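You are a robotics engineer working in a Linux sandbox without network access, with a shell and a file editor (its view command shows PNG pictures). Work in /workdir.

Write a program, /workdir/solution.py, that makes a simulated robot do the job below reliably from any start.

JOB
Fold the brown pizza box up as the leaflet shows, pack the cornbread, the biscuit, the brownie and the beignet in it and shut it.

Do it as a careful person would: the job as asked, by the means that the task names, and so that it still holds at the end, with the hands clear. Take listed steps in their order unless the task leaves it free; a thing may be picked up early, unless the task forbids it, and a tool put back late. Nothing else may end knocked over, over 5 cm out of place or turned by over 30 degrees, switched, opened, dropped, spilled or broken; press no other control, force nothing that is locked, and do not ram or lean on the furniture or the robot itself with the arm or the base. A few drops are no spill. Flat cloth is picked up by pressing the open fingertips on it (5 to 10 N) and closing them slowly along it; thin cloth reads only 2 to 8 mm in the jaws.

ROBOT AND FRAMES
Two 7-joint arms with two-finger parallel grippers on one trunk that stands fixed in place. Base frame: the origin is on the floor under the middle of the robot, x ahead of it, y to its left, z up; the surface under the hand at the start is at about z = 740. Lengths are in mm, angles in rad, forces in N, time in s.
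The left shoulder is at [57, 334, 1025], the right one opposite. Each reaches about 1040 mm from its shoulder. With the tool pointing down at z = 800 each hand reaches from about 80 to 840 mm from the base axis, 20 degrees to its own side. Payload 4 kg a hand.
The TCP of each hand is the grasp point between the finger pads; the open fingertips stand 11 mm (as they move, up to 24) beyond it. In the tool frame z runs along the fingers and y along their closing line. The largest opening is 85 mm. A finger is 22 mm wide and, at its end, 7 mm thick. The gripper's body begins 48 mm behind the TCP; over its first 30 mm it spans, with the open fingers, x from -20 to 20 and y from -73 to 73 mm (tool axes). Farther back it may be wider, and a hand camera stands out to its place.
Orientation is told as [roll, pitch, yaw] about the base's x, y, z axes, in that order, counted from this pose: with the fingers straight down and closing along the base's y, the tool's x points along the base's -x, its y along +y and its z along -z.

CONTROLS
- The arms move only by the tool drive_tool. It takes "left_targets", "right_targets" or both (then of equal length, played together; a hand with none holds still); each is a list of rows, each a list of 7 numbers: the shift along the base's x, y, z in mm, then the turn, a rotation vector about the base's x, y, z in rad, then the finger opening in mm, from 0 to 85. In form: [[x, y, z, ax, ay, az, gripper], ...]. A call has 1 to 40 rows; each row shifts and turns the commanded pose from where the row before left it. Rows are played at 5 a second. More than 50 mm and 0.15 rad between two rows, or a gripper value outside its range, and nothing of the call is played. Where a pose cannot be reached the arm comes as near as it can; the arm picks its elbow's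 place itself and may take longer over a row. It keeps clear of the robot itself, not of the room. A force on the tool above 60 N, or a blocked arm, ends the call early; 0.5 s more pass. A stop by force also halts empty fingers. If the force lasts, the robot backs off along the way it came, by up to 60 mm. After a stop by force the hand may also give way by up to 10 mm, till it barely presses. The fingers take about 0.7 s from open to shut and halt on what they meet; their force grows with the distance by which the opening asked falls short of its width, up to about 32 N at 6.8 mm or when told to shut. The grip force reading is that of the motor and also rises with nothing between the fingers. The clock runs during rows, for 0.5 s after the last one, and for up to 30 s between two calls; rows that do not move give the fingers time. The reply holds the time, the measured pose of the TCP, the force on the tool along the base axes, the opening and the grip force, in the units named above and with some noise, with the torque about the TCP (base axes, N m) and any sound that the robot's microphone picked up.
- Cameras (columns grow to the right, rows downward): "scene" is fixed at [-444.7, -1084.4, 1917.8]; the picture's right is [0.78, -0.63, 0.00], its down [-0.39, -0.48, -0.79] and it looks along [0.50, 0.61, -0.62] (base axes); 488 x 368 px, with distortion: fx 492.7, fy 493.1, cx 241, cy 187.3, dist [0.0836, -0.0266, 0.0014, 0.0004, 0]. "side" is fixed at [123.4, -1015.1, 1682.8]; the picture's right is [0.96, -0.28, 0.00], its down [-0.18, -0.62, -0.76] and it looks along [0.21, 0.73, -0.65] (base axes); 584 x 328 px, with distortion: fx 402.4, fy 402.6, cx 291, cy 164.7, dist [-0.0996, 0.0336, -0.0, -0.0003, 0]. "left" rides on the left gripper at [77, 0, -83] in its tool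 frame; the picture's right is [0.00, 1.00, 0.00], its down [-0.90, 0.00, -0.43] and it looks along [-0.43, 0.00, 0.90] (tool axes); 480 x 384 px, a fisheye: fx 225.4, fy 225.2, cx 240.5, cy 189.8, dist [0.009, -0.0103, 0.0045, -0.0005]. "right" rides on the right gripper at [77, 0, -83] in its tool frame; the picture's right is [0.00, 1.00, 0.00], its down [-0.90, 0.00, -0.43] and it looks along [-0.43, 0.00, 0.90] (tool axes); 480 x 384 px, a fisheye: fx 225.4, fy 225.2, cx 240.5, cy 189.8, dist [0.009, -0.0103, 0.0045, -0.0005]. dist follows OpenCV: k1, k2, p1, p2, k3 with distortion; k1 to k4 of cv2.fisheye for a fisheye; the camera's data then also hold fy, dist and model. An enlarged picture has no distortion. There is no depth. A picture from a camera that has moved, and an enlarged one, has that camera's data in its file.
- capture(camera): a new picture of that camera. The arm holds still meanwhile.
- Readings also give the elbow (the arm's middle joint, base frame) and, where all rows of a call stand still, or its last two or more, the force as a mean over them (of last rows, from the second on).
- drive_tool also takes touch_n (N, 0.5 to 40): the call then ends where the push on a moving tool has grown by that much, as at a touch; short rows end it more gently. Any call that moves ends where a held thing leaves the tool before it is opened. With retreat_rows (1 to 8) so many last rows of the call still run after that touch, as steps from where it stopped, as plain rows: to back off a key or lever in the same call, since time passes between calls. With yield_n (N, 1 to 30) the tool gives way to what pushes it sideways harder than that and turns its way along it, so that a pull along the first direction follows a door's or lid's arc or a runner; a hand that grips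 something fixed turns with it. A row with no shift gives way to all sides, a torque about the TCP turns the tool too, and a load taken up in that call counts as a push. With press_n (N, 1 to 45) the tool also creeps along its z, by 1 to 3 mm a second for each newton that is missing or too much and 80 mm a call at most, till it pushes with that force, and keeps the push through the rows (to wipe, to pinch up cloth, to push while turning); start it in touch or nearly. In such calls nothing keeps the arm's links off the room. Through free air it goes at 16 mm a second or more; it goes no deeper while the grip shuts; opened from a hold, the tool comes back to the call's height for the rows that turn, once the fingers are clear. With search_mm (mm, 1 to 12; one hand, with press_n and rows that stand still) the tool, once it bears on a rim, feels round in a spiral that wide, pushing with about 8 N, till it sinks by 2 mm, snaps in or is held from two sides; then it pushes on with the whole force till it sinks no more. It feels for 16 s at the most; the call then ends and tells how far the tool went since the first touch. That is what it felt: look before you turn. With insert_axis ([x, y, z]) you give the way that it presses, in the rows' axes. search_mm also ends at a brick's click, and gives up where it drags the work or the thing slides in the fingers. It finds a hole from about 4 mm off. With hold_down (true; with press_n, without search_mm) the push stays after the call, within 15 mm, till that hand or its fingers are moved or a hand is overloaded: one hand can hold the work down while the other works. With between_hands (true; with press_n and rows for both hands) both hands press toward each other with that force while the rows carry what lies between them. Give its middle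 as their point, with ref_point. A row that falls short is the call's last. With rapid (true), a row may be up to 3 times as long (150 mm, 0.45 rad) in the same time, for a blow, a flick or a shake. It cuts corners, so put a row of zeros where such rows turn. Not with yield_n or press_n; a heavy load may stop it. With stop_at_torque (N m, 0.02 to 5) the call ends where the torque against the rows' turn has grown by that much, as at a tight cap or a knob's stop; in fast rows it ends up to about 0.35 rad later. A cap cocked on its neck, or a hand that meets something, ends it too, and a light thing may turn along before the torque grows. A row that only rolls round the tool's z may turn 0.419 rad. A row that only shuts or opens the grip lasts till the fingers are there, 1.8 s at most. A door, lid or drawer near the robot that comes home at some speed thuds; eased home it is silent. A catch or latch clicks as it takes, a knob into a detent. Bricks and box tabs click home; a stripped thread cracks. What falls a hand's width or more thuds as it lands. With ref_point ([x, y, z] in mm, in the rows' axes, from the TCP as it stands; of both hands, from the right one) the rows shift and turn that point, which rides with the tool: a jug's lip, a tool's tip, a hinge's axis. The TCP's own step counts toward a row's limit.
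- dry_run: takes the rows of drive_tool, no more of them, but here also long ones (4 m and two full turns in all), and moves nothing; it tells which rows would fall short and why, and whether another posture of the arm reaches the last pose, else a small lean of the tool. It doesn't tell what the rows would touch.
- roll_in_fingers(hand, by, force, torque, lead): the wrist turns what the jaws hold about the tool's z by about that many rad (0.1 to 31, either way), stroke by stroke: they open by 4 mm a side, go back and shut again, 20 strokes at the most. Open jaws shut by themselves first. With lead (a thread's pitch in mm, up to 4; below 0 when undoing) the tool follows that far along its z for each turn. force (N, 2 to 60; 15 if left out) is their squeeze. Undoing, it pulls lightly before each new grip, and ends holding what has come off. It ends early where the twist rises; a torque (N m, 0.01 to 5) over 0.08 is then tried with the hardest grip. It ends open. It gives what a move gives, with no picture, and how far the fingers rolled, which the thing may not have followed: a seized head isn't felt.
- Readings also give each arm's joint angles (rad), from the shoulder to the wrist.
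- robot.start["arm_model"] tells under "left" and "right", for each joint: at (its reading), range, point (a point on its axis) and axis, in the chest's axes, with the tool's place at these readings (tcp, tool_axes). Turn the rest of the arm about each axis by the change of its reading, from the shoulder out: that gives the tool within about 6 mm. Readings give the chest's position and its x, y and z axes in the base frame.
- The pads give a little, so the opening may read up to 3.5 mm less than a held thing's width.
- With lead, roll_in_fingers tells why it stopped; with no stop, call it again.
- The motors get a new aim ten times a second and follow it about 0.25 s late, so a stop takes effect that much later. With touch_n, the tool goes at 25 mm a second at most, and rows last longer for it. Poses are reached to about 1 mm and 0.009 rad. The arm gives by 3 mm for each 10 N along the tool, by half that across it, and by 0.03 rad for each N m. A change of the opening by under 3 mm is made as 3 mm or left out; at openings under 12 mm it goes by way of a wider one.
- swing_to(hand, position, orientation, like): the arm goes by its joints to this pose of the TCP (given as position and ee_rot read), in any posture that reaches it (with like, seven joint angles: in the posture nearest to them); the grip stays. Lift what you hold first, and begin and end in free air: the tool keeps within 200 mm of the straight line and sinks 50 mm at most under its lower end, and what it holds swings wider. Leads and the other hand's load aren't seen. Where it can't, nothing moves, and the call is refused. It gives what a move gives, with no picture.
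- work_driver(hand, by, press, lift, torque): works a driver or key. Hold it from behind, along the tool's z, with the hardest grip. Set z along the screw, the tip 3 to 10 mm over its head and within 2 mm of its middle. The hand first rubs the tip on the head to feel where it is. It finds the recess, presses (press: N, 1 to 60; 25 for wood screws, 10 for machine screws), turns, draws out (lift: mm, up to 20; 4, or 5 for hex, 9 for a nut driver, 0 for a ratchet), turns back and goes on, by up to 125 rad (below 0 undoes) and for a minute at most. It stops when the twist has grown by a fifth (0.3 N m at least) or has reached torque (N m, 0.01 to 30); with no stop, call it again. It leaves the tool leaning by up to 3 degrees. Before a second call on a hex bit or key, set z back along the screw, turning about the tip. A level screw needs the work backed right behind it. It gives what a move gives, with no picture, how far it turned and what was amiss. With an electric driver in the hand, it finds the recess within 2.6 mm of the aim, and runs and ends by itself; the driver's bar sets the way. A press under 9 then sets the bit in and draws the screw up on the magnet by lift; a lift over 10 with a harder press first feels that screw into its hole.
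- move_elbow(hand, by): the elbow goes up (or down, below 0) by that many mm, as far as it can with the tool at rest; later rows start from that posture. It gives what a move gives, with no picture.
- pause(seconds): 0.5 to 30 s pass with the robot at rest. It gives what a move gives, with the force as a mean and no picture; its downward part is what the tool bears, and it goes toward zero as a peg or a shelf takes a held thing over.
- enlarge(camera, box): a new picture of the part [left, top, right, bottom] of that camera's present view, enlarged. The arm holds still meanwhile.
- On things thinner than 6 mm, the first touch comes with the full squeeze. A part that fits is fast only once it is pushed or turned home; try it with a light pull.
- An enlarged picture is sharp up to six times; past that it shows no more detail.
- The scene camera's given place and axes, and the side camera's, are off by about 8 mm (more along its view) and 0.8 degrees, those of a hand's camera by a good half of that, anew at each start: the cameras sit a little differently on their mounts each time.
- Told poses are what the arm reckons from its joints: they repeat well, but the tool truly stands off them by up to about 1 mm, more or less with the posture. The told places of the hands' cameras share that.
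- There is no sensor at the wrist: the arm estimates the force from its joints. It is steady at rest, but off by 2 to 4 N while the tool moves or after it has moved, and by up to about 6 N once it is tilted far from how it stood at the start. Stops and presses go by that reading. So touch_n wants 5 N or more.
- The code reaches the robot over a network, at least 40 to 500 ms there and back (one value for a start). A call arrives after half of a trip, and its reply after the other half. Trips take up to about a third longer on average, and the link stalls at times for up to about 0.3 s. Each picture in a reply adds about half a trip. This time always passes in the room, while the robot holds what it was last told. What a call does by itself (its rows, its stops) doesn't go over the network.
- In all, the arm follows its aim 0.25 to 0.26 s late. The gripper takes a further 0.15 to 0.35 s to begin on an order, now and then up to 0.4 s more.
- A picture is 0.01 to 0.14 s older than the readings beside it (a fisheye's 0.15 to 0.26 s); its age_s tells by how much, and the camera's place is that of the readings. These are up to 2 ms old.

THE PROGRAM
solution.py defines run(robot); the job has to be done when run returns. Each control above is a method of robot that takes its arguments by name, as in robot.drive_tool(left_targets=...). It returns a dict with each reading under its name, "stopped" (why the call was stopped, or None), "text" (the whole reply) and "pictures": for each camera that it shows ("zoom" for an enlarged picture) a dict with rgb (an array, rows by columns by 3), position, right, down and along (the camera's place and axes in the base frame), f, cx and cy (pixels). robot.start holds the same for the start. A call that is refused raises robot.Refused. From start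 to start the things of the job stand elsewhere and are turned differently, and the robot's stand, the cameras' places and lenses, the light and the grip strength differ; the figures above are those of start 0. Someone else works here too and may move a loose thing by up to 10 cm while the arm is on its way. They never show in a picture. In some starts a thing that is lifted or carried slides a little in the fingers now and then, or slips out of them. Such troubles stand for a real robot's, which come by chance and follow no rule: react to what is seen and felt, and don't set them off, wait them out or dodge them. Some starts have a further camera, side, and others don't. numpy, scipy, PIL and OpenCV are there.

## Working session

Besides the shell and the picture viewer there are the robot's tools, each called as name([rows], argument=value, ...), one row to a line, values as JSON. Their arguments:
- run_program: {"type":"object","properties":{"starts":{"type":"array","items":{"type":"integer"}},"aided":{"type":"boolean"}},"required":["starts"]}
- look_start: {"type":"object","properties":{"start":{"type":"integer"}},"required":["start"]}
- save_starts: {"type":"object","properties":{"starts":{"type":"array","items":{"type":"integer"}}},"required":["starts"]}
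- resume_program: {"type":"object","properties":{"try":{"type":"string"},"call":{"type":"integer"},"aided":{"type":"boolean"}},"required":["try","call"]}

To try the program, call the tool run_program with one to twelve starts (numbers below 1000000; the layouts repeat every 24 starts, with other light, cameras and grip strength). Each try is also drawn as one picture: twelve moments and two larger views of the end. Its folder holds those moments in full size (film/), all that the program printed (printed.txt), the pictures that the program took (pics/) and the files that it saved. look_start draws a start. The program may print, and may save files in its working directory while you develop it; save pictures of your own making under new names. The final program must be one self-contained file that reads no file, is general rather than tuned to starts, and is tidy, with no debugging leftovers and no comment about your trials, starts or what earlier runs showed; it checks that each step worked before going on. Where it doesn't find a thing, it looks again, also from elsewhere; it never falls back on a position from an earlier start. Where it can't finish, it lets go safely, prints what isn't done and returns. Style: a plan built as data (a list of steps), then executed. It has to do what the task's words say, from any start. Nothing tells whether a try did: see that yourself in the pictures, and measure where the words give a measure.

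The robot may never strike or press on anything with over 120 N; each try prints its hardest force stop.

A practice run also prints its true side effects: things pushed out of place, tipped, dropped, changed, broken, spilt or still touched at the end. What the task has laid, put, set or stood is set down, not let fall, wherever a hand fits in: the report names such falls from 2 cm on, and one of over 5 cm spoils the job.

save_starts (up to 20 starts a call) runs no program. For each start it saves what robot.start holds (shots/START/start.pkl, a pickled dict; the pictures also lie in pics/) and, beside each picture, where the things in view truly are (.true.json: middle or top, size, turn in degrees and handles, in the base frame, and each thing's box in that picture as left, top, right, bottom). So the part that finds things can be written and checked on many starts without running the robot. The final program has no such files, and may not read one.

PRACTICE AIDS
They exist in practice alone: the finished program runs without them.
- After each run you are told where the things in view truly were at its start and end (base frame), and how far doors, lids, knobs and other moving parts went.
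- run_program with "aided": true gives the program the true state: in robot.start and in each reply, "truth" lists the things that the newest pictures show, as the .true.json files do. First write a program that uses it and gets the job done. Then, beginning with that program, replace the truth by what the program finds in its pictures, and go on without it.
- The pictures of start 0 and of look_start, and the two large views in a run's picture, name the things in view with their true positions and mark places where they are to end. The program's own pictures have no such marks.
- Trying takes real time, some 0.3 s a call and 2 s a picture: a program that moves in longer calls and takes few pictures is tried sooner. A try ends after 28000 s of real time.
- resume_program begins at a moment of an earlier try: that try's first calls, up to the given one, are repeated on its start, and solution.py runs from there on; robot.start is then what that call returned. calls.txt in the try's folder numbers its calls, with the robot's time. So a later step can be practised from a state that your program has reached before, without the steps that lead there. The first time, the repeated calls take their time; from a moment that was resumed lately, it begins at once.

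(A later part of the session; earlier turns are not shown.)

```bash
cd /workdir/work; cat s_skills.py
```

```text
# ---------------------------------------------------------------- handling the card

def watch(job, unsure=()):
    """Raise both hands over the box and look at all of it."""
    arms, box = job.arms, job.box

    def above(hand, v, lean):
        return box.tip((0, v, 175), holder_axes(box, hand, (0, v, 175), lean))

    arms.travel(**{hand: arms.raised(hand, 130) for hand in HANDS})
    for _ in range(3):
        lid_is_up = box.angles["back wall"] > 12
        arms.travel(left=above("left", 20 if job.locked else 45, 4),
                    right=box.tip((0, -330, 270), tool(180, 0, -15)) if lid_is_up else above("right", -200, 4))
        if job.look(unsure) < 30:
            return
    raise Trouble("the box does not stay in place")


def hover(job, stance):
    """Go to the poses that stance() gives and make sure that the box is still under them."""
    job.arms.travel(**stance())
    if job.look() > 12:
        raise Trouble("the box has been moved")


def drag(job, goal):
    """Slide the box toward a place with a fingertip near each of its ends."""
    arms, box = job.arms, job.box

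    def pick(choices, deepest):
        return next((v for v in choices if 25 < box.world((0, v, 0))[0] - job.table_edge < deepest), choices[-1])

    spots = {"left": pick((30, -20) if box.angles["near front ear"] > 30 else (125, 60, 0), 250),
             "right": pick((-270, -230, -190), 320)}

    def route():
        stretch = max(np.linalg.norm(Frame(*goal).world((0, v, 0)) - box.world((0, v, 0))) for v in spots.values())
        way = (goal - box.place) * min(stretch + 4, 130) / stretch
        return [Frame(*(box.place + way * t)) for t in np.linspace(0, 1, 7)]

    axes = {hand: Frame().reachable(hand, [frame.world((0, v, -TABLE)) for frame in route()],
                                    tool(WORK_YAW[hand], 0, 5 * SIDE[hand])) for hand, v in spots.items()}

    def fingers(frame, height):
        return {hand: frame.tip((0, v, height), frame.axes.T @ axes[hand]) for hand, v in spots.items()}

    hover(job, lambda: fingers(box, 110))
    arms.travel(25, **fingers(box, 17))
    shifts = {hand: [frame.world((0, v, 0)) - box.world((0, v, 0)) for frame in route()[1:]] for hand, v in spots.items()}
    ways = {hand: np.linalg.norm(shifts[hand][-1]) for hand in HANDS}
    arms.press({hand: 9 + 11 * ways[hand] / max(ways.values()) for hand in HANDS})  # the pivot bears less
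    arms.follow(8, **{hand: [arms.shifted(hand, shift) for shift in shifts[hand]] for hand in HANDS})
    box.place = route()[-1].place
    watch(job)


def square_up(job, inset, clearance, farthest):
    """Bring the box square to the table: this far in from its edge and from other things."""
    goal = np.array([job.table_edge + inset, min(job.free_until - clearance, farthest), 0])
    for _ in range(8):
        if np.all(np.abs(job.box.place - goal) < (8, 15, 3)):
            return
        drag(job, goal)
    raise Trouble("the box does not slide into place")


def holder_axes(box, hand, point, lean):
    return box.reachable(hand, [point], tool(WORK_YAW[hand], 0, lean * SIDE[hand]))


def edge_lift(finger, length, to, overlap):
    """The arc on which a fingertip, pushed against a flat panel's edge, lifts it by friction."""
    return [finger(length * cos(a) - overlap * cos(a / 2), (length - 0.3 * overlap) * sin(a))
            for a in range(0, to + 1, 5)]


Crease = namedtuple("Crease", "hand yaw hinge length holder peak hold lean late_lean")
CREASES = {
    "far wall": Crease("right", 90, (86.5, -10), 54.5, (-20, 10), 153, 8, 0, 18),
    "near wall": Crease("left", 270, (-86.5, 10), 54.5, (20, -10), 155, 8, 0, 18),
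    "near wing": Crease("left", 270, (-82.4, -230), 45.6, (20, -250), 159, 8, 20, 20),
    "far wing": Crease("right", 90, (82.4, -250), 45.6, (-20, -230), 155, 8, 0, 18),
    "flap": Crease("right", 180, (0, -320), 45.5, (0, -215), 125, 0, 0, 0),
}


def crease(job, name, attempt=0):
    """Fold a panel up from the table and overbend it, so that it springs back to upright."""
    arms, box, spec = job.arms, job.box, CREASES[name]
    hand, holder, length = spec.hand, OTHER[spec.hand], spec.length
    hinge, outward = np.array([*spec.hinge, 0]), np.array([*PANELS[name].outward, 0])
    upright = tool(spec.yaw)
    pad_back = (0, -7 * np.sign(upright[:, 1] @ outward), 0)

    def leaned(lean):
        return turn(np.cross(Z, outward), 2) @ tool(spec.yaw, 0, lean * SIDE[hand])

    least = next((lean for lean in range(spec.lean + 6 * attempt * (hand == "left"), 34, 2) if np.linalg.norm(
        box.to_wrist(hand, hinge + outward * length / 2, leaned(lean))) < REACH[1]), 34)

    def finger(out, height, late=0):
        lean = least + late * max(spec.late_lean - least, 0)
        return box.tip(hinge + outward * out + Z * (height + 8.5 * sin(lean)), leaned(lean), 0, pad_back)

    def against(angle):
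        radius, gap = length - 12, np.interp(angle, [90, 130], [7, 1.5])
        return finger(radius * cos(angle) + gap * sin(angle), radius * sin(angle) - gap * cos(angle),
                      np.interp(angle, [90, 120], [0.5, 1]))

    def hold(height):
        return box.tip((*spec.holder, height), holder_axes(box, holder, (*spec.holder, 0), 24))

    hover(job, lambda: {hand: finger(length + 8, 100), holder: hold(100)})
    arms.travel(25, **{hand: finger(length + 8, 12), holder: hold(18)})
    lies_flat = box.angles[name] < 14
    arms.press({holder: 35}, **{hand: finger(length + 7, -4.5 if lies_flat else 0)})
    if lies_flat:
        overlap = 13 + 2 * attempt
        arms.follow(3, **{hand: finger(length - overlap, -4.5), holder: arms.shifted(holder, box.axes @ outward * 4)})
        arms.follow(5, **{hand: edge_lift(finger, length, 50, overlap)})
        arms.follow(12, **{hand: [finger(length + 9, length * 0.75), finger(length + 11, 10), finger(length + 11, 0)]})
    scale = length / 54.5
    arms.follow(6, **{hand: [finger(length + 3, 0), finger(length - 7, 0), finger(length - 11, 10 * scale),
                             finger(length - 17 * scale, 20 * scale), finger(25.5 * scale, 31 * scale, 0.2),
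                             finger(13.5, length - 15.5, 0.4), against(90)]})
    peak = spec.peak + (4 * attempt if box.angles[name] > 50 else 0)
    arms.follow(10, **{hand: [against(a) for a in np.linspace(95, peak, 7)]})
    if spec.hold:
        arms.wait(spec.hold)
    arms.follow(15, **{hand: [against(a) for a in np.linspace(peak, 90, 5)]
                       + [finger(length - 12, length - 10, 1), finger(length - 12, 100, 1)]})
    arms.travel(**{holder: arms.raised(holder, 100)})
    box.angles[name] = 0.56 * peak
    watch(job, [name])


def fold_ears(job, end, attempt=0):
    """Sweep the two ears at one end of the side walls in over the floor."""
    arms, box = job.arms, job.box
    e = 1 if end == "front" else -1
    hand = "left" if end == "front" else "right"
    holder = OTHER[hand]
    ears = {s: f"{side} {end} ear" for side, s in (("far", 1), ("near", -1))}

    def finger(s, angle, height=22):
        axes = box.reachable(hand, [(125 * s, 135 * e, 22), (40 * s, 60 * e, 22)], tool(WORK_YAW[hand], 0, 8 * e))
        along, normal = np.array([-sin(angle), cos(angle)]), np.array([cos(angle), sin(angle)])
        thickness = max(np.abs(normal) @ (7, 11), np.abs(normal) @ (13.5, 7.5)) + CARD / 2
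        u, v = np.array([86.5, 88.3]) + 45 * along + thickness * normal
        return box.tip((u * s, v * e, height), axes)

    def brace(s, height):
        """On the floor, with the knuckle where it keeps the wall from tipping in: there the ear would jam."""
        axes = holder_axes(box, holder, (53 * s, -44 * e, 0), 18)
        return box.tip((53 * s + 52 * axes[0, 2], -44 * e, height), axes)

    for s, name in ears.items():
        if box.angles[name] > EAR_FOLDED:
            continue
        hover(job, lambda: {hand: finger(s, -35, 110), holder: brace(s, 110)})
        arms.travel(25, **{hand: finger(s, -35), holder: brace(s, 18)})
        arms.press({holder: 28})
        arms.follow(10, **{hand: [finger(s, a) for a in range(-30, 146, 5)]})
        arms.wait(8)
        arms.follow(15, **{hand: [finger(s, a) for a in range(145, 54, -15)] + [finger(s, 55, 110)]})
        arms.travel(**{holder: arms.raised(holder, 110)})
        box.angles[name] = 83
    watch(job, list(ears.values()))


EAR_FOLDED = 60


FRONT = ("front wall", "wall top", "inner wall")
LOCKED = dict.fromkeys([*FRONT, "near wall", "far wall", "near front ear", "far front ear"], 90)


def roll_front(job, attempt=0):
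    """Raise the front wall, roll the inner wall over the ears and press its tabs home."""
    arms, box = job.arms, job.box
    press_spot = (-68, 84, 55)
    tilt = next((t for t in range(0, 24, 2) if np.linalg.norm(
        box.to_wrist("right", press_spot, tool(90, t - 12, -30))) > REACH[0]), 24)

    def pusher(v, height, opening=0, lean=2):
        return box.tip((0, v, height), tool(180, 0, lean), opening, (0, opening / 2 + 7, 0))

    def swing(radius, angle, dv=0, dz=0, opening=0, lean=2):
        return pusher(91.5 + radius * cos(angle) + dv, radius * sin(angle) + dz, opening, lean)

    def jaws(v, height, opening, lean=0):
        return box.tip((0, v, height), tool(180, 0, lean), opening, (0, -opening / 2, 0))

    def hold(height):
        return box.tip((0, -30, height), holder_axes(box, "right", (0, -30, 0), 15))

    hover(job, lambda: dict(left=pusher(215, 100), right=hold(100)))
    arms.travel(25, left=pusher(214, 12), right=hold(18))
    arms.press({"right": 35}, left=pusher(214, -4.5))
    overlap = 12 + 2 * attempt
    arms.follow(3, left=pusher(206.5 - overlap, -4.5), right=arms.shifted("right", box.axes @ Y * 3))
    arms.follow(5, left=edge_lift(lambda out, height: pusher(151 + out, height), 55.5, 60, overlap))
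    arms.follow(12, left=[pusher(218, 50), pusher(220, 8)])
    arms.follow(6, left=[pusher(208, 8), pusher(198, 18), swing(104, 26, 6, -17), swing(104, 35, 6, -17)])
    arms.follow(8, left=[swing(104, a, 5, -16) for a in (45, 55, 62)])
    arms.follow(8, left=[swing(91, 70, 3, 0, 20, 6), swing(91, 85, 2, 0, 38, 12),
                         swing(91, 97, 0, 0, 38, 16), swing(91, 108, 0, 0, 38, 20)])
    arms.follow(6, left=[jaws(98, 62, 38, 20), jaws(94, 52, 38, 20), jaws(94, 42, 38, 20)])
    for height, opening, lean in ((32, 38, 12), (26, 36, 6), (22, 30, 0), (19, 22, 0), (17, 14, 0)):
        arms.follow(6, 1, left=jaws(94, height, opening, lean))
    arms.set_opening("left", 5)
    arms.follow(2, left=box.tip((0, 88, 12), tool(180, tilt), 5))

    def presser(height):
        return box.tip((*press_spot[:2], height), tool(90, tilt - 12, -30), 0, (6, 0, 0))

    clicks = arms.clicks
    arms.travel(right=arms.raised("right", 70))
    arms.follow(right=presser(88))
    arms.travel(15, right=presser(76))
    arms.press({"right": 40})
    arms.wait(8)
    arms.travel(right=[presser(88), hold(130)])
    arms.let_go("left", 45)
    box.angles.update(LOCKED)
    watch(job, FRONT)
    job.locked = arms.clicks > clicks and all(abs(box.angles[name] - 90) < 20 for name in FRONT)
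    if job.locked:
        box.angles.update(LOCKED)


def raise_back(job, attempt=0):
    """Swing the lid up by its flap, so that the back wall is creased against the ears."""
    arms, box = job.arms, job.box

    def grip(angle, opening, out=0):
        lean = min(box.angles["flap"] - 90 + angle, 25)
        radius = 228.5 + 2 * min(angle / 20, 1)
        return box.tip((0, -91.5 - radius * cos(angle) + (16 + out) * sin(lean),
                        1.5 + radius * sin(angle) + (16 + out) * cos(lean)), tool(180, 0, lean), opening)

    def hold(height):
        return box.tip((0, 20, height), holder_axes(box, "left", (0, 20, 0), 24))

    start = max(box.angles["back wall"], 0)
    hover(job, lambda: dict(left=hold(100), right=grip(start, 30, 80)))
    arms.travel(25, left=hold(18), right=grip(start, 30, 40))
    arms.press({"left": 28}, right=grip(start, 30))
    arms.follow(still=4, right=grip(start, 0))
    arms.follow(20, right=[grip(a, 0) for a in np.linspace(start + 5, 92, 18)])
    arms.wait(8)
    arms.follow(20, right=[grip(a, 0) for a in np.linspace(87, 52, 8)])
    arms.follow(still=3, right=grip(52, 30))
    arms.adopt("right")
    arms.travel(right=grip(52, 30, 60), left=arms.raised("left", 100))
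    box.angles.update({"back wall": 35, "flap": 56})
    watch(job, ["back wall"])


def shut_lid(job, attempt=0):
    """Bring the lid over with one open hand while the other tucks the flap in."""
    arms, box = job.arms, job.box

    def closer(angle, radius, opening, lean, out=0):
        """The front finger on the lid, which has swung this far; the other behind the back wall."""
        along, outside = np.array([-cos(angle), sin(angle)]), np.array([-sin(angle), -cos(angle)])
        root = np.array([-91.5, 1.5]) + 55 * (along if angle <= 90 else np.array([0, 1]))
        face = np.clip(-4 * outside @ (cos(lean), -sin(lean)), -1, 1)
        return box.tip((0, *(root + radius * along + (1.5 + out) * outside)), tool(180, 0, lean), opening,
                       (0, -(opening / 2 + 3.5 + 3.5 * face), 0))

    def rising(angle):
        return closer(angle, 135 - 0.9 * (angle - 50), max(angle - 60, 0), -60 + 0.55 * (angle - 50))

    def falling(angle):
        return closer(angle, np.interp(angle, [90, 150, 186], [99, 76, 74]), np.interp(angle, [90, 130], [30, 85]),
                      np.interp(angle, [90, 140], [-38, -30]))

    def tucker(v, height, lean):
        return box.tip((0, v, height), tool(270, 0, lean), 0, (-11, 0, 0))

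    def hold(height):
        return box.tip((0, 80, height), tool(270, 0, 38))

    hover(job, lambda: dict(left=hold(120), right=box.tip((0, -330, 260), tool(180, 0, -20))))
    arms.travel(left=hold(78), right=box.tip((0, -300, 110), tool(180, 0, -58)))
    arms.press({"left": 26}, right=closer(50, 135, 0, -60, 25))
    arms.follow(15, right=[rising(a) for a in range(50, 91, 5)])
    arms.follow(12, right=[falling(a) for a in range(95, 141, 5)])
    arms.travel(20, left=[hold(74), tucker(130, 72, 38), tucker(130, 78, 0)])
    arms.follow(8, right=[falling(a) for a in range(145, 161, 5)])
    arms.follow(6, left=[tucker(112, 78, 0), tucker(100, 70, 4), tucker(88, 64, 10), tucker(77, 63, 15)])
    arms.follow(3, right=[falling(168), falling(175)])
    arms.travel(15, left=[tucker(100, 66, 15), tucker(130, 100, 15)])
    arms.follow(3, right=falling(183))
    arms.wait(8)
    arms.travel(8, right=[arms.shifted("right", box.axes @ (0, -6, 10)), arms.shifted("right", box.axes @ (0, -20, 90))])
    box.angles.update({"back wall": 89, "lid": 92, "flap": 88})
    watch(job, ["lid"])


# ---------------------------------------------------------------- handling the food

# Heights of the fingertips above the ground that a pastry lies on, and above the table.
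GRIP_HEIGHT, RELEASE_HEIGHT, CARRY_HEIGHT = 10, 14, 82
Grip = namedtuple("Grip", "heading lean width")


def seek(job, name):
    """Look down where a pastry was last seen, and then along the table."""
    last = [job.foods[name].place[:2]] if name in job.foods else []
    sweep = [(job.table_edge + 140, job.box.place[1] + v) for v in (420, 280, 140, 0)]
    for x, y in last + sweep:
        point = (x, y - 30, 190)
        job.arms.travel(left=Frame().tip(point, Frame().reachable("left", [point], tool(260))))
        if name in job.look_at_food():
            return job.foods[name]
    raise Trouble(f"the {name} is not in sight")


def jaw_axes(heading, lean):
    """The left hand's axes, leaned toward its camera so that the pads stay upright."""
    return turn(Z, heading - 270) @ tool(270, 0, lean)


def choose_grip(job, food):
    """The grip that reaches both a pastry and its spot and leaves the fingers most room."""
    box, here = job.box, Frame(*food.place[:2])
    others = [other for other in job.foods.values() if other is not food]
    faces = range(0, 360, 15 if 2 * food.kind.corner >= food.kind.size[0] else 90)
    grips = [Grip((food.place[2] + face) % 360, lean, food.kind.size[1 - face // 90 % 2])
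             for face in faces for lean in range(0, 25, 2)]

    def cost(grip):
        axes, level_axes = jaw_axes(grip.heading, grip.lean), jaw_axes(grip.heading, 0)
        strain = sum(here.beyond_reach("left", (0, 0, z), axes)
                     + box.beyond_reach("left", (*food.kind.spot, z), jaw_axes(270, grip.lean)) for z in (20, 90))
        fingers = here.world(np.array([(x, y * (grip.width / 2 + 14), 0) for x in (-11, 0, 11) for y in (-1, 1)]) @ level_axes.T)
        room = min([other.distance(fingers).min() for other in others] + [3])
        if food.rest == CARD:
            room = min(room, 80 - np.abs(box.local(fingers)[:, :2]).max())
        camera_depth = here.world(axes @ (110, 0, -100))[0] - job.table_edge
        return 2 * strain + 10 * (3 - room) + grip.lean + abs(grip.heading - 245) / 8 + max(camera_depth - 260, 0)

    return min((grip for grip in grips if 140 < grip.heading < 295), key=cost)


def is_packed(job, name):
    """Whether a pastry was last seen lying on the box's floor, clear of where the lid tucks in."""
    food = job.foods.get(name)
    return food is not None and food.distance(job.box.world(stack([ring(INNER_RIM)], [0]))).min() > 0 and food.rest == CARD


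INNER_RIM = mirrored([(78, -84), (78, 76)])


def holds(arms):
    """Whether the left hand's fingers bear on something."""
    forces = []
    for _ in range(3):
        arms.wait(0.5)
        forces.append(arms.reply["left_grasp_force"])
    return np.mean(forces[1:]) > 0.6


def grasp(arms, opening):
    """Shut the left hand no further than it takes to feel a soft thing; tell the opening."""
    for opening in opening - np.arange(4):
        try:
            arms.set_opening("left", opening)
        except Trouble as trouble:
            if "left the tool" not in str(trouble):  # the fingers part once more as they settle
                raise
        if holds(arms):
            return opening
        arms.let_go("left", opening + 10)
    raise Trouble("the fingers have found nothing")


def pack(job, name, attempt=0):
    """Lift a pastry with a light grip and set it down on its spot in the box."""
    arms, box = job.arms, job.box
    food = seek(job, name)

    def jaws(frame, point, heading, opening):
        return frame.tip(point, jaw_axes(heading, grip.lean), grip.width)._replace(opening=opening)

    def over(height, opening):
        return jaws(Frame(*food.place[:2]), (0, 0, height), grip.heading, opening)

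    def inside(height, opening, v=food.kind.spot[1]):
        return jaws(box, (food.kind.spot[0], v, height), 270, opening)

    def set_down(pose, rest):
        arms.travel(25, left=pose(CARRY_HEIGHT, opening))
        arms.travel(15, left=pose(rest + RELEASE_HEIGHT + 18, opening))
        arms.follow(5, left=pose(rest + RELEASE_HEIGHT, opening))
        arms.let_go("left", grip.width + 6)
        arms.travel(20, left=pose(110, grip.width + 6))

    grip = choose_grip(job, food)
    for height, tolerance in ((135, 12), (88, 16)):
        arms.travel(left=over(height, grip.width + 12))
        expected = food.place[:2]
        if name not in job.look_at_food() or np.linalg.norm(job.foods[name].place[:2] - expected) > tolerance:
            raise Trouble(f"the {name} has been moved")
        if height > 100:
            food = job.foods[name]
            grip = choose_grip(job, food)
    arms.travel(12, left=over(food.rest + (RELEASE_HEIGHT if food.rest == CARD else GRIP_HEIGHT), grip.width + 12))
    opening = grasp(arms, grip.width - food.kind.squeeze)
    del job.foods[name]
    try:
        arms.travel(15, left=over(CARRY_HEIGHT, opening))
        arms.travel(25, left=inside(CARRY_HEIGHT, opening, 140))
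        job.look(hands=["right"])
        set_down(inside, CARD)
    except Trouble:
        if holds(arms):
            arms.travel(15, left=arms.raised("left", CARRY_HEIGHT))
            set_down(over, food.rest)
        raise
    watch(job)
    job.look_at_food()


def repack(job, attempt=0):
    """Look into the box once more and put back whatever does not lie in it."""
    job.foods.clear()
    watch(job)
    job.look_at_food()
    for name in FOODS:
        if not is_packed(job, name):
            pack(job, name)
```

```bash
cd /workdir/work; cat s_vision.py s_plan.py
```

```text
# ---------------------------------------------------------------- seeing

LEAST_STEP = 0.04
TONES = {"table": (0, 0, 0), "board": (-0.19, 0.01, 0), "card": (0.17, 0.02, 0.02),
         **{name: kind.tone for name, kind in FOODS.items()}}


def sample(image, pixels):
    pixels = np.asarray(pixels, np.float32)
    flat = pixels.reshape(-1, pixels.shape[-2], 2)
    return cv2.remap(image, flat, None, cv2.INTER_LINEAR).reshape(pixels.shape[:-1] + image.shape[2:])


class Camera:
    """How far a hand's camera sits off its told pose, and the table's colour in its pictures."""

    def __init__(self):
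        self.mount = np.zeros(6)
        self.table_colour = np.full(3, 100.0)


class View:
    """One picture of a hand's fisheye camera."""

    def __init__(self, hand, camera, picture, pose):
        self.hand, self.camera, self.mount, self.lens = hand, camera, camera.mount, picture
        self.told_axes = np.array([picture["right"], picture["down"], picture["along"]]).T
        self.rgb = cv2.GaussianBlur(picture["rgb"].astype(np.float32), (0, 0), 0.8)
        rows, columns = np.indices(self.rgb.shape[:2])
        self.offsets = np.dstack([(columns - picture["cx"]) / picture["f"], (rows - picture["cy"]) / picture["fy"]])
        clear = np.linalg.norm(self.offsets, axis=2) < 1.03
        for column, row in self.project([pose.position + pose.axes @ (11, y, tip_length(pose.opening))
                                         for y in (-pose.opening / 2, pose.opening / 2)]):
            clear &= rows < row + np.clip(np.abs(columns - column) - 36, -8, 30)
        self.clear = clear.astype(np.float32)
        self.balance()

    def balance(self):
        """Express each pixel's tone as warmth, greenness and brightness relative to the table."""
        table = self.camera.table_colour
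        red, green, blue = np.moveaxis(self.rgb * (table.mean() / table), 2, 0)
        total = red + green + blue + 30
        self.tones = np.dstack([(red - blue) / total, 1.5 * (2 * green - red - blue) / total,
                                0.08 * np.log(total / (table.sum() + 30))]).astype(np.float32)
        self.warmth = np.ascontiguousarray(self.tones[..., 0])

    def likeness(self, name):
        """From -1 to 1: how much nearer each pixel's tone is to this thing's than to any other's."""
        gaps = {thing: np.linalg.norm(self.tones - np.float32(tone), axis=2) for thing, tone in TONES.items()}
        own = gaps.pop(name)
        return np.clip((np.min(list(gaps.values()), 0) - own) / 0.03, -1, 1) * self.clear

    def at(self, image, points):
        """An image's values where these points show; NaN where they do not."""
        pixels = self.project(points)
        return np.where(sample(self.clear, pixels) > 0.99, sample(image, pixels), np.nan)

    def distort(self, angle):
        return angle * np.polyval([*self.lens["dist"][::-1], 1], np.minimum(angle, 1.5) ** 2)

    def project(self, points, mount=None):
        lens, mount = self.lens, self.mount if mount is None else mount
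        local = ((np.asarray(points) - lens["position"]) @ self.told_axes - mount[:3]) @ turn(mount[3:], 1)
        off_axis = np.hypot(local[..., 0], local[..., 1]) + 1e-9
        scale = self.distort(np.arctan2(off_axis, local[..., 2])) / off_axis
        return local[..., :2] * scale[..., None] * (lens["f"], lens["fy"]) + (lens["cx"], lens["cy"])

    def ground(self, height=0):
        """Where the ray of each pixel meets the level this high above the table."""
        radius = np.linalg.norm(self.offsets, axis=2) + 1e-9
        angles = np.linspace(0, 1.5, 60)
        angle = np.interp(radius, self.distort(angles), angles)
        rays = np.dstack([self.offsets * (np.sin(angle) / radius)[..., None], np.cos(angle)])
        rays = rays @ (self.told_axes @ turn(self.mount[3:], 1)).T
        eye = self.lens["position"] + self.told_axes @ self.mount[:3]
        return eye[:2] + rays[..., :2] * ((eye[2] - TABLE - height) / np.maximum(-rays[..., 2:], 0.05))

    def cover(self, solids):
        """The pixels that solids hide. Each is a stack of rings: (layers, points, 3)."""
        mask = np.zeros(self.clear.shape, np.uint8)
        ends = np.cumsum([solid.shape[1] for solid in solids])[:-1]
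        pixels = (np.clip(self.project(np.hstack(solids)), -2000, 2000) * 8).astype(np.int32)
        for rings in np.split(pixels, ends, axis=1):
            for ring in rings:
                cv2.fillPoly(mask, [np.ascontiguousarray(ring)], 1, shift=3)
        return mask

    def silhouette(self, solids):
        """Ring points on the visible outline of solids: their indices and outward normals."""
        covered = self.cover(solids).astype(np.float32)
        rings = [self.project(solid) for solid in solids]
        ahead, behind = (np.hstack([np.roll(ring, k, 1) - ring for ring in rings]).mean(0) * -k for k in (-1, 1))
        lengths = np.linalg.norm(ahead, axis=1) * np.linalg.norm(behind, axis=1)
        straight = np.flatnonzero((lengths > 0.5) & ((ahead * behind).sum(1) > 0.9 * lengths))
        normals = (ahead + behind)[straight] @ [[0, 1], [-1, 0]]
        normals /= np.linalg.norm(normals, axis=1, keepdims=True)
        points, normals = np.r_[straight, straight], np.r_[normals, -normals]
        pixels = np.hstack(rings)
        layers = (pixels[:, points] * normals).sum(2).argmax(0)
        probes = pixels[layers, points][:, None] + normals[:, None] * np.array([-3, 2.5, 5])[:, None]
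        inside = sample(covered, probes) > 0.5
        keep = inside[:, 0] & ~inside[:, 1:].any(1) & (sample(self.clear, probes) > 0.99).all(1)
        return layers[keep], points[keep], normals[keep]

    def edges(self, pixels, normals, reach):
        """How far along each normal the warmth steps down most, and by how much."""
        steps = np.arange(-reach - 2.5, reach + 2.6, 0.5)
        line = pixels[:, None] + normals[:, None] * steps[:, None]
        profile = np.mean([sample(self.warmth, line + normals[:, None, ::-1] * (k, -k)) for k in (-1.5, 0, 1.5)], 0)
        drop = cv2.filter2D(profile, -1, np.array([[1, 2, 2, 1, 0, -1, -2, -2, -1]]) / 6)
        best = drop[:, 5:-5].argmax(1) + 5
        before, top, after = (drop[np.arange(len(drop)), best + k] for k in (-1, 0, 1))
        return steps[best] + np.clip(0.25 * (after - before) / np.maximum(2 * top - before - after, 1e-6), -0.5, 0.5), top


def climb(score, state, steps, rounds):
    """Pattern search: move along one axis at a time while the score grows, then halve the steps."""
    best, steps = score(state), np.array(steps, float)
    for _ in range(rounds):
        moves = [np.eye(len(state))[i] * steps[i] * sign for i in np.flatnonzero(steps) for sign in (1, -1)]
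        for _ in range(12):
            scores = [score(state + move) for move in moves]
            if max(scores) <= best:
                break
            best, state = max(scores), state + moves[int(np.argmax(scores))]
        steps /= 2
    return state


def fit_outline(shape, state, spread, views, reaches=(8, 5, 3, 2, 2)):
    """Fit the outline of shape(state) to where the warmth steps down in the views.

    `spread` tells how far each number of the state may be off. With twelve more numbers in
    it, the mounts of both cameras are fitted too. Returns the state and the share of the
    outline that lies on an edge."""
    size, spread = len(state), np.asarray(spread, float)
    mounts = {view.hand: view.mount for view in views}
    values = np.concatenate([state, *[mounts.get(hand, np.zeros(6)) for hand in HANDS]])
    prior, free, share = values.copy(), np.flatnonzero(spread), 0.0

    def pixels(values, picks):
        points = np.hstack(shape(values[:size]))
        return [view.project(points[layer, index], values[size + 6 * HANDS.index(view.hand):][:6])
                for view, (layer, index, _) in picks]

    for reach in reaches:
        solids = shape(values[:size])
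        picks = [(view, view.silhouette(solids)) for view in views]
        picks = [(view, pick) for view, pick in picks if len(pick[0])]
        if sum(len(pick[0]) for _, pick in picks) < 15:
            return state, 0.0
        now = pixels(values, picks)
        misses, drops = np.hstack([view.edges(at, pick[2], reach) for at, (view, pick) in zip(now, picks)])
        now, normals = np.vstack(now), np.vstack([pick[2] for _, pick in picks])
        slopes = np.array([((np.vstack(pixels(values + np.eye(len(values))[i] * 0.05, picks)) - now) * normals).sum(1)
                           for i in free]).T / 0.05
        change, stiffness = np.zeros(len(free)), 4 / spread[free] ** 2
        for _ in range(6):
            left_over = misses - slopes @ change
            weights = (drops > LEAST_STEP) / (1 + (left_over / (0.3 * reach)) ** 2) ** 2
            weighted = slopes.T * weights
            change = np.linalg.solve(weighted @ slopes + np.diag(stiffness),
                                     weighted @ misses + stiffness * (prior - values)[free])
        values[free] += change
        share = np.mean((drops > LEAST_STEP) & (np.abs(left_over) < 1.5))
        for hand, mount in mounts.items():
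            mount[:] = values[size + 6 * HANDS.index(hand):][:6]
    return values[:size], share


def ring(outline, spacing=5):
    corners = np.array(outline, float)
    return np.vstack([np.linspace(a, b, int(np.linalg.norm(b - a) / spacing) + 1, endpoint=False)
                      for a, b in zip(corners, np.roll(corners, -1, 0))])


def stack(rings, heights):
    return np.array([np.c_[points, np.full(len(points), z)] for points, z in zip(rings, heights)])


FLAT_SOLIDS = {name: stack([ring(panel.outline)] * 3, (0, CARD / 2, CARD)) for name, panel in PANELS.items()}


def box_shape(state):
    box = Box()
    box.state = state
    return [FLAT_SOLIDS[name] @ axes.T + shift for name, (axes, shift) in box.bends().items()]


def level(xs, ys, height):
    return np.dstack([*np.meshgrid(xs, ys, indexing="ij"), np.full((len(xs), len(ys)), TABLE + height)])


def seen_mean(layers):
    """The mean of the values that were seen, 0 where there is none."""
    return np.nansum(layers, 0) / np.maximum(np.isfinite(layers).sum(0), 1)


def footprint(box, xs, ys):
    """The cells of a grid on the table that lie under the box."""
    mask = np.zeros((len(xs), len(ys)), np.uint8)
    for solid in box_shape(box.state):
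        cells = (solid[0, :, 1::-1] - (ys[0], xs[0])) / (xs[1] - xs[0])
        cv2.fillPoly(mask, [np.round(cells).astype(np.int32)], 1)
    return mask


def grown(mask, cells):
    return cv2.dilate(mask.astype(np.uint8), np.ones((2 * cells + 1,) * 2))


def overlap(solids, images):
    """The sum of each view's image over the pixels that the solids cover."""
    return sum(float(image[view.cover(solids) > 0].sum()) for view, image in images.items())


def find_blank(views):
    """The flat blank, as the place where its shape is warmest against its surroundings."""
    xs, ys, around = np.arange(50, 950, 4), np.arange(-950, 550, 4), np.arange(-420, 421, 4)
    layers = np.array([view.at(view.warmth, level(xs, ys, CARD)) for view in views])
    warmth = np.clip(seen_mean(layers), -0.1, 0.2).astype(np.float32)
    best, box = 0.05, None
    for yaw in range(-60, 61, 2):
        inside = footprint(Box(yaw=yaw), around, around)
        rim, margin = (grown(1 - inside, 5) & inside), grown(inside, 5) - inside
        contrast = cv2.filter2D(warmth, -1, rim / rim.sum() - margin / margin.sum())
        i, j = np.unravel_index(contrast.argmax(), contrast.shape)
        if contrast[i, j] > best:
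            best, box = contrast[i, j], Box(xs[i], ys[j], yaw)
    if box is None:
        raise Trouble("the blank is not in sight")
    return box


def calibrate(cameras, views, box):
    """Take the cameras' mounts and the table's colour from views of the flat blank."""
    for camera in cameras.values():
        camera.mount[:] = 0
    spread = np.r_[20, 20, 5, np.zeros(len(box.angles)), [5, 5, 5, 0.5, 0.5, 0.5] * 2]
    box.state, _ = fit_outline(box_shape, box.state, spread, views, (12, 8, 5, 3, 2, 2))
    for view in views:
        state, share = fit_outline(box_shape, box.state, spread[:3], [view])
        if share < 0.4 or np.abs(state - box.state).max() > 4:
            raise Trouble("the views of the blank do not agree")
    for hand, camera in cameras.items():
        margins = []
        for view in [view for view in views if view.hand == hand]:
            inside = view.cover(box_shape(box.state))
            margin = (grown(inside, 25) > grown(inside, 5)) & (view.clear > 0)
            margins.append(view.rgb[margin & (view.warmth < np.median(view.warmth[inside > 0]) - 0.11)])
        camera.table_colour = np.median(np.vstack(margins), 0)
    for view in views:
        view.balance()


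def map_table(views, box):
    """The x of the table's near edge, and the y at which other things begin to stand on it."""
    xs, ys = box.place[0] + np.arange(-400, 400, 3), box.place[1] + np.arange(-700, 700, 3)
    layers = np.array([np.abs(view.at(view.warmth, level(xs, ys, 0))) for view in views])
    blank = grown(footprint(box, xs, ys), 3) > 0
    bare = (layers < 0.028).any(0) & ~blank
    taken = np.isfinite(layers).any(0) & ~bare & ~blank
    first = 4 + np.argmax([(bare[i + 2] & bare[i + 4] & taken[i - 2] & taken[i - 4]).sum()
                           for i in range(4, len(xs) // 2)])
    things = cv2.erode(taken[first + 5:first + 100].astype(np.uint8), np.ones((5, 5))).any(0)
    return xs[first], min(ys[things & (ys > box.place[1])], default=ys[-1]) - 6


def track_box(box, views, table_edge, loose, unsure):
    """Fit the box to new views. Unsure panels may stand at any angle, loose ones a little off."""
    images = {view: np.clip((view.warmth - 0.08) / 0.04, -1, view.ground()[..., 0] > table_edge) * view.clear
              for view in views}
    names = ["x", "y", "yaw", *box.angles]
    expected = box.state

    def score(state):
        return overlap(box_shape(state), images) - 3 * np.abs(state - expected).sum()

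    state = climb(score, expected, np.r_[16, 16, 4, np.zeros(len(box.angles))], 3)
    for name in list(unsure) * 2:
        state = max((np.where(np.array(names) == name, angle, state)
                     for angle in np.arange(box.angles[name] + 6, -6, -6)), key=score)
    if unsure:
        state = climb(score, state, [4, 4, 1] + [4 * (name in unsure) for name in box.angles], 2)
    spread = [10, 10, 3] + [10 if name in unsure else 3 * (name in loose) for name in box.angles]
    state, _ = fit_outline(box_shape, state, spread, views)
    covered = overlap(box_shape(state), {view: np.abs(image) for view, image in images.items()})
    if overlap(box_shape(state), images) < 0.7 * covered or covered < 2000:
        raise Trouble("the box is not in sight")
    box.state = state


def food_shape(kind, place, rest):
    """A pastry as a stack of rounded rectangles."""
    bearings = np.arange(7.5, 360, 15)
    rim = np.c_[cos(bearings), sin(bearings)]
    outline = ring(np.sign(rim) * (np.array(kind.size[:2]) / 2 - kind.corner) + kind.corner * rim, 4)
    rings = [outline * scale for scale in (kind.top, 1, 1, kind.top)]
    return [Frame(*place).world(stack(rings, rest + kind.size[2] * np.array([0.03, 0.35, 0.65, 0.97])))]


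def spot_food(view, name, box, table_edge):
    """Where a pastry lies in a view, or None."""
    kind, likeness = FOODS[name], view.likeness(name)
    xs, ys = table_edge + np.arange(6, 380, 3), view.lens["position"][1] + np.arange(-240, 240, 3)
    alike = view.at(np.maximum(likeness, 0), level(xs, ys, kind.size[2] + BOARD / 2))
    radii = 3 * np.hypot(*np.mgrid[-17:18, -17:18])

    def mean(area):
        seen = cv2.filter2D(np.isfinite(alike).astype(np.float32), -1, area / area.sum())
        return cv2.filter2D(np.nan_to_num(alike), -1, area / area.sum()) / np.maximum(seen, 0.5)

    contrast = cv2.blur(mean(radii < 20) - 2 * mean((radii > 38) & (radii < 52)), (3, 3))
    blobs = cv2.morphologyEx((alike > 0).astype(np.uint8), cv2.MORPH_OPEN, np.ones((3, 3)))
    _, labels, sizes, _ = cv2.connectedComponentsWithStats(blobs)
    contrast[3 * sizes[:, 2:4].max(1)[labels] > 100] = 0
    i, j = np.unravel_index(contrast.argmax(), contrast.shape)
    if contrast[i, j] < 0.5:
        return None
    food = Food(name, xs[i], ys[j])
    beside = food.world(stack([ring(mirrored([(38, -38), (38, 38)]))], [BOARD]))
    if np.all(np.abs(box.local(food.origin)[:2]) < 86):
        food.rest = CARD
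    elif seen_mean(np.sign(view.at(view.likeness("board"), beside).ravel())) > -0.6:
        food.rest = BOARD
    images = {view: cv2.GaussianBlur(likeness, (0, 0), 2.5)}

    def shape(place):
        return food_shape(kind, place, food.rest)

    def score(place):
        return overlap([solid[0 if kind.top == 1 else -1:] for solid in shape(place)], images)

    starts = [climb(score, food.place + (0, 0, yaw), (4, 4, 0), 2) for yaw in range(0, 180, 15)]
    food.place = climb(score, max(starts, key=score), (2, 2, 6), 3)
    if food.rest != CARD:
        food.place, _ = fit_outline(shape, food.place, (5, 5, 20), [view], (5, 3, 2))
    return food


# ---------------------------------------------------------------- the plan

class Job:
    """What is known of the table, the box and the food, and the means to look again."""

    def __init__(self, robot):
        self.arms = Arms(robot)
        self.cameras = {hand: Camera() for hand in HANDS}
        self.box = self.table_edge = self.free_until = None
        self.locked = False
        self.foods = {}

    def views(self, hands=HANDS):
        return [View(hand, self.cameras[hand], self.arms.robot.capture(camera=hand)["pictures"][hand],
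                     self.arms.measured(hand)) for hand in hands]

    def look(self, unsure=(), hands=HANDS):
        """Find the box again and tell how far it has moved."""
        ends = [(0, 90, 0), (0, -200, 0)]
        before = self.box.world(ends)
        loose = [name for name in CREASES if unsure and not (self.locked and name in LOCKED)]
        track_box(self.box, self.views(hands), self.table_edge, loose, unsure)
        return np.linalg.norm(self.box.world(ends) - before, axis=1).max()

    def look_at_food(self, view=None):
        """Note the pastries that the left camera shows, and tell their names."""
        view = view or self.views(["left"])[0]
        seen = []
        for name in FOODS:
            food, known = spot_food(view, name, self.box, self.table_edge), self.foods.get(name)
            hidden = known and np.isnan(view.at(view.warmth, [known.world((0, 0, 35))]))[0]
            if food and not (hidden and known.distance(food.origin) > 0):
                self.foods[name] = food
                seen.append(name)
        return seen


def survey(job, attempt=0):
    """Look over the table from several places: find the blank, the free room and the food."""
    arms, views = job.arms, []
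    for hand in HANDS:
        arms.unwind(hand, 180)
        arms.untwist(hand)
    for x, y, height in ((350, -100, 300), (440, -165, 260)):
        arms.travel(**{hand: Frame().tip((x, y + 160 * SIDE[hand] - 60 * (attempt % 3), height), tool(180))
                       for hand in HANDS})
        views += job.views()
    box = find_blank(views)
    arms.travel(**{hand: box.tip((-50, v, 170), box.reachable(hand, [(-50, v, 170)], tool(180)))
                   for hand, v in (("left", 110), ("right", -210))})
    views += job.views()
    arms.travel(**{hand: box.tip((0, v, 175), holder_axes(box, hand, (0, v, 175), 4))
                   for hand, v in (("left", 45), ("right", -200))})
    views += job.views()
    calibrate(job.cameras, views, box)
    job.table_edge, job.free_until = map_table(views[:6], box)
    job.box = box
    job.look_at_food(views[0])


def recover(job, panels):
    """Let go of everything, lift the hands clear and see how the box stands now."""
    arms = job.arms
    for hand in HANDS:
        arms.adopt(hand)
        if arms.aim[hand].opening > 0:
            arms.let_go(hand, min(arms.aim[hand].opening + 20, 85))
    arms.travel(20, **{hand: arms.raised(hand, 130) for hand in HANDS})
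    if job.box:
        watch(job, panels)


Step = namedtuple("Step", "title station action arguments panels is_done")
FLAT, ROLLED = (237, -170), (122, -60)


def folding(title, station, action, arguments, panels, least):
    return Step(title, station, action, arguments, panels,
                lambda job: all(job.box.angles[name] > least for name in panels))


PLAN = [
    Step("find the blank", None, survey, (), (), lambda job: job.box is not None),
    folding("fold the far wall up", (154, *FLAT), crease, ["far wall"], ["far wall"], 80),
    folding("fold the near wall up", (182, *FLAT), crease, ["near wall"], ["near wall"], 80),
    folding("fold the back ears in", (179, *FLAT), fold_ears, ["back"], ["near back ear", "far back ear"], EAR_FOLDED),
    folding("fold the front ears in", (179, *FLAT), fold_ears, ["front"], ["near front ear", "far front ear"], EAR_FOLDED),
    Step("roll the front wall and lock it", (179, *FLAT), roll_front, (), FRONT, lambda job: job.locked),
    folding("fold the near wing", (167, *ROLLED), crease, ["near wing"], ["near wing"], 82),
    folding("fold the far wing", (167, *ROLLED), crease, ["far wing"], ["far wing"], 82),
    folding("fold the flap", (167, *ROLLED), crease, ["flap"], ["flap"], 45),
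    folding("raise the back wall", (167, *ROLLED), raise_back, (), ["back wall"], 20),
    *[Step("pack the " + name, None, pack, [name], (), lambda job, name=name: is_packed(job, name)) for name in FOODS],
    Step("check the packing", None, repack, (), (), lambda job: all(is_packed(job, name) for name in FOODS)),
    folding("shut the lid", None, shut_lid, (), ["back wall", "lid"], 84),
]


def carry_out(job, step, refused):
    """Try a step until it is seen to be done; tell whether it is."""
    for attempt in range(4):
        try:
            if step.station:
                square_up(job, *step.station)
            step.action(job, *step.arguments, attempt=attempt)
        except (Trouble, refused) as trouble:
            print(f"{step.title}: {trouble}")
            try:
                recover(job, step.panels)
            except (Trouble, refused) as trouble:
                print(f"backing off: {trouble}")
                continue
        if step.is_done(job):
            return True
    return False


def run(robot):
    job = Job(robot)
    for index, step in enumerate(PLAN):
        if not carry_out(job, step, robot.Refused):
            print("Not done:", "; ".join(later.title for later in PLAN[index:]))
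            return
    print("The box is folded, packed and shut.")
```

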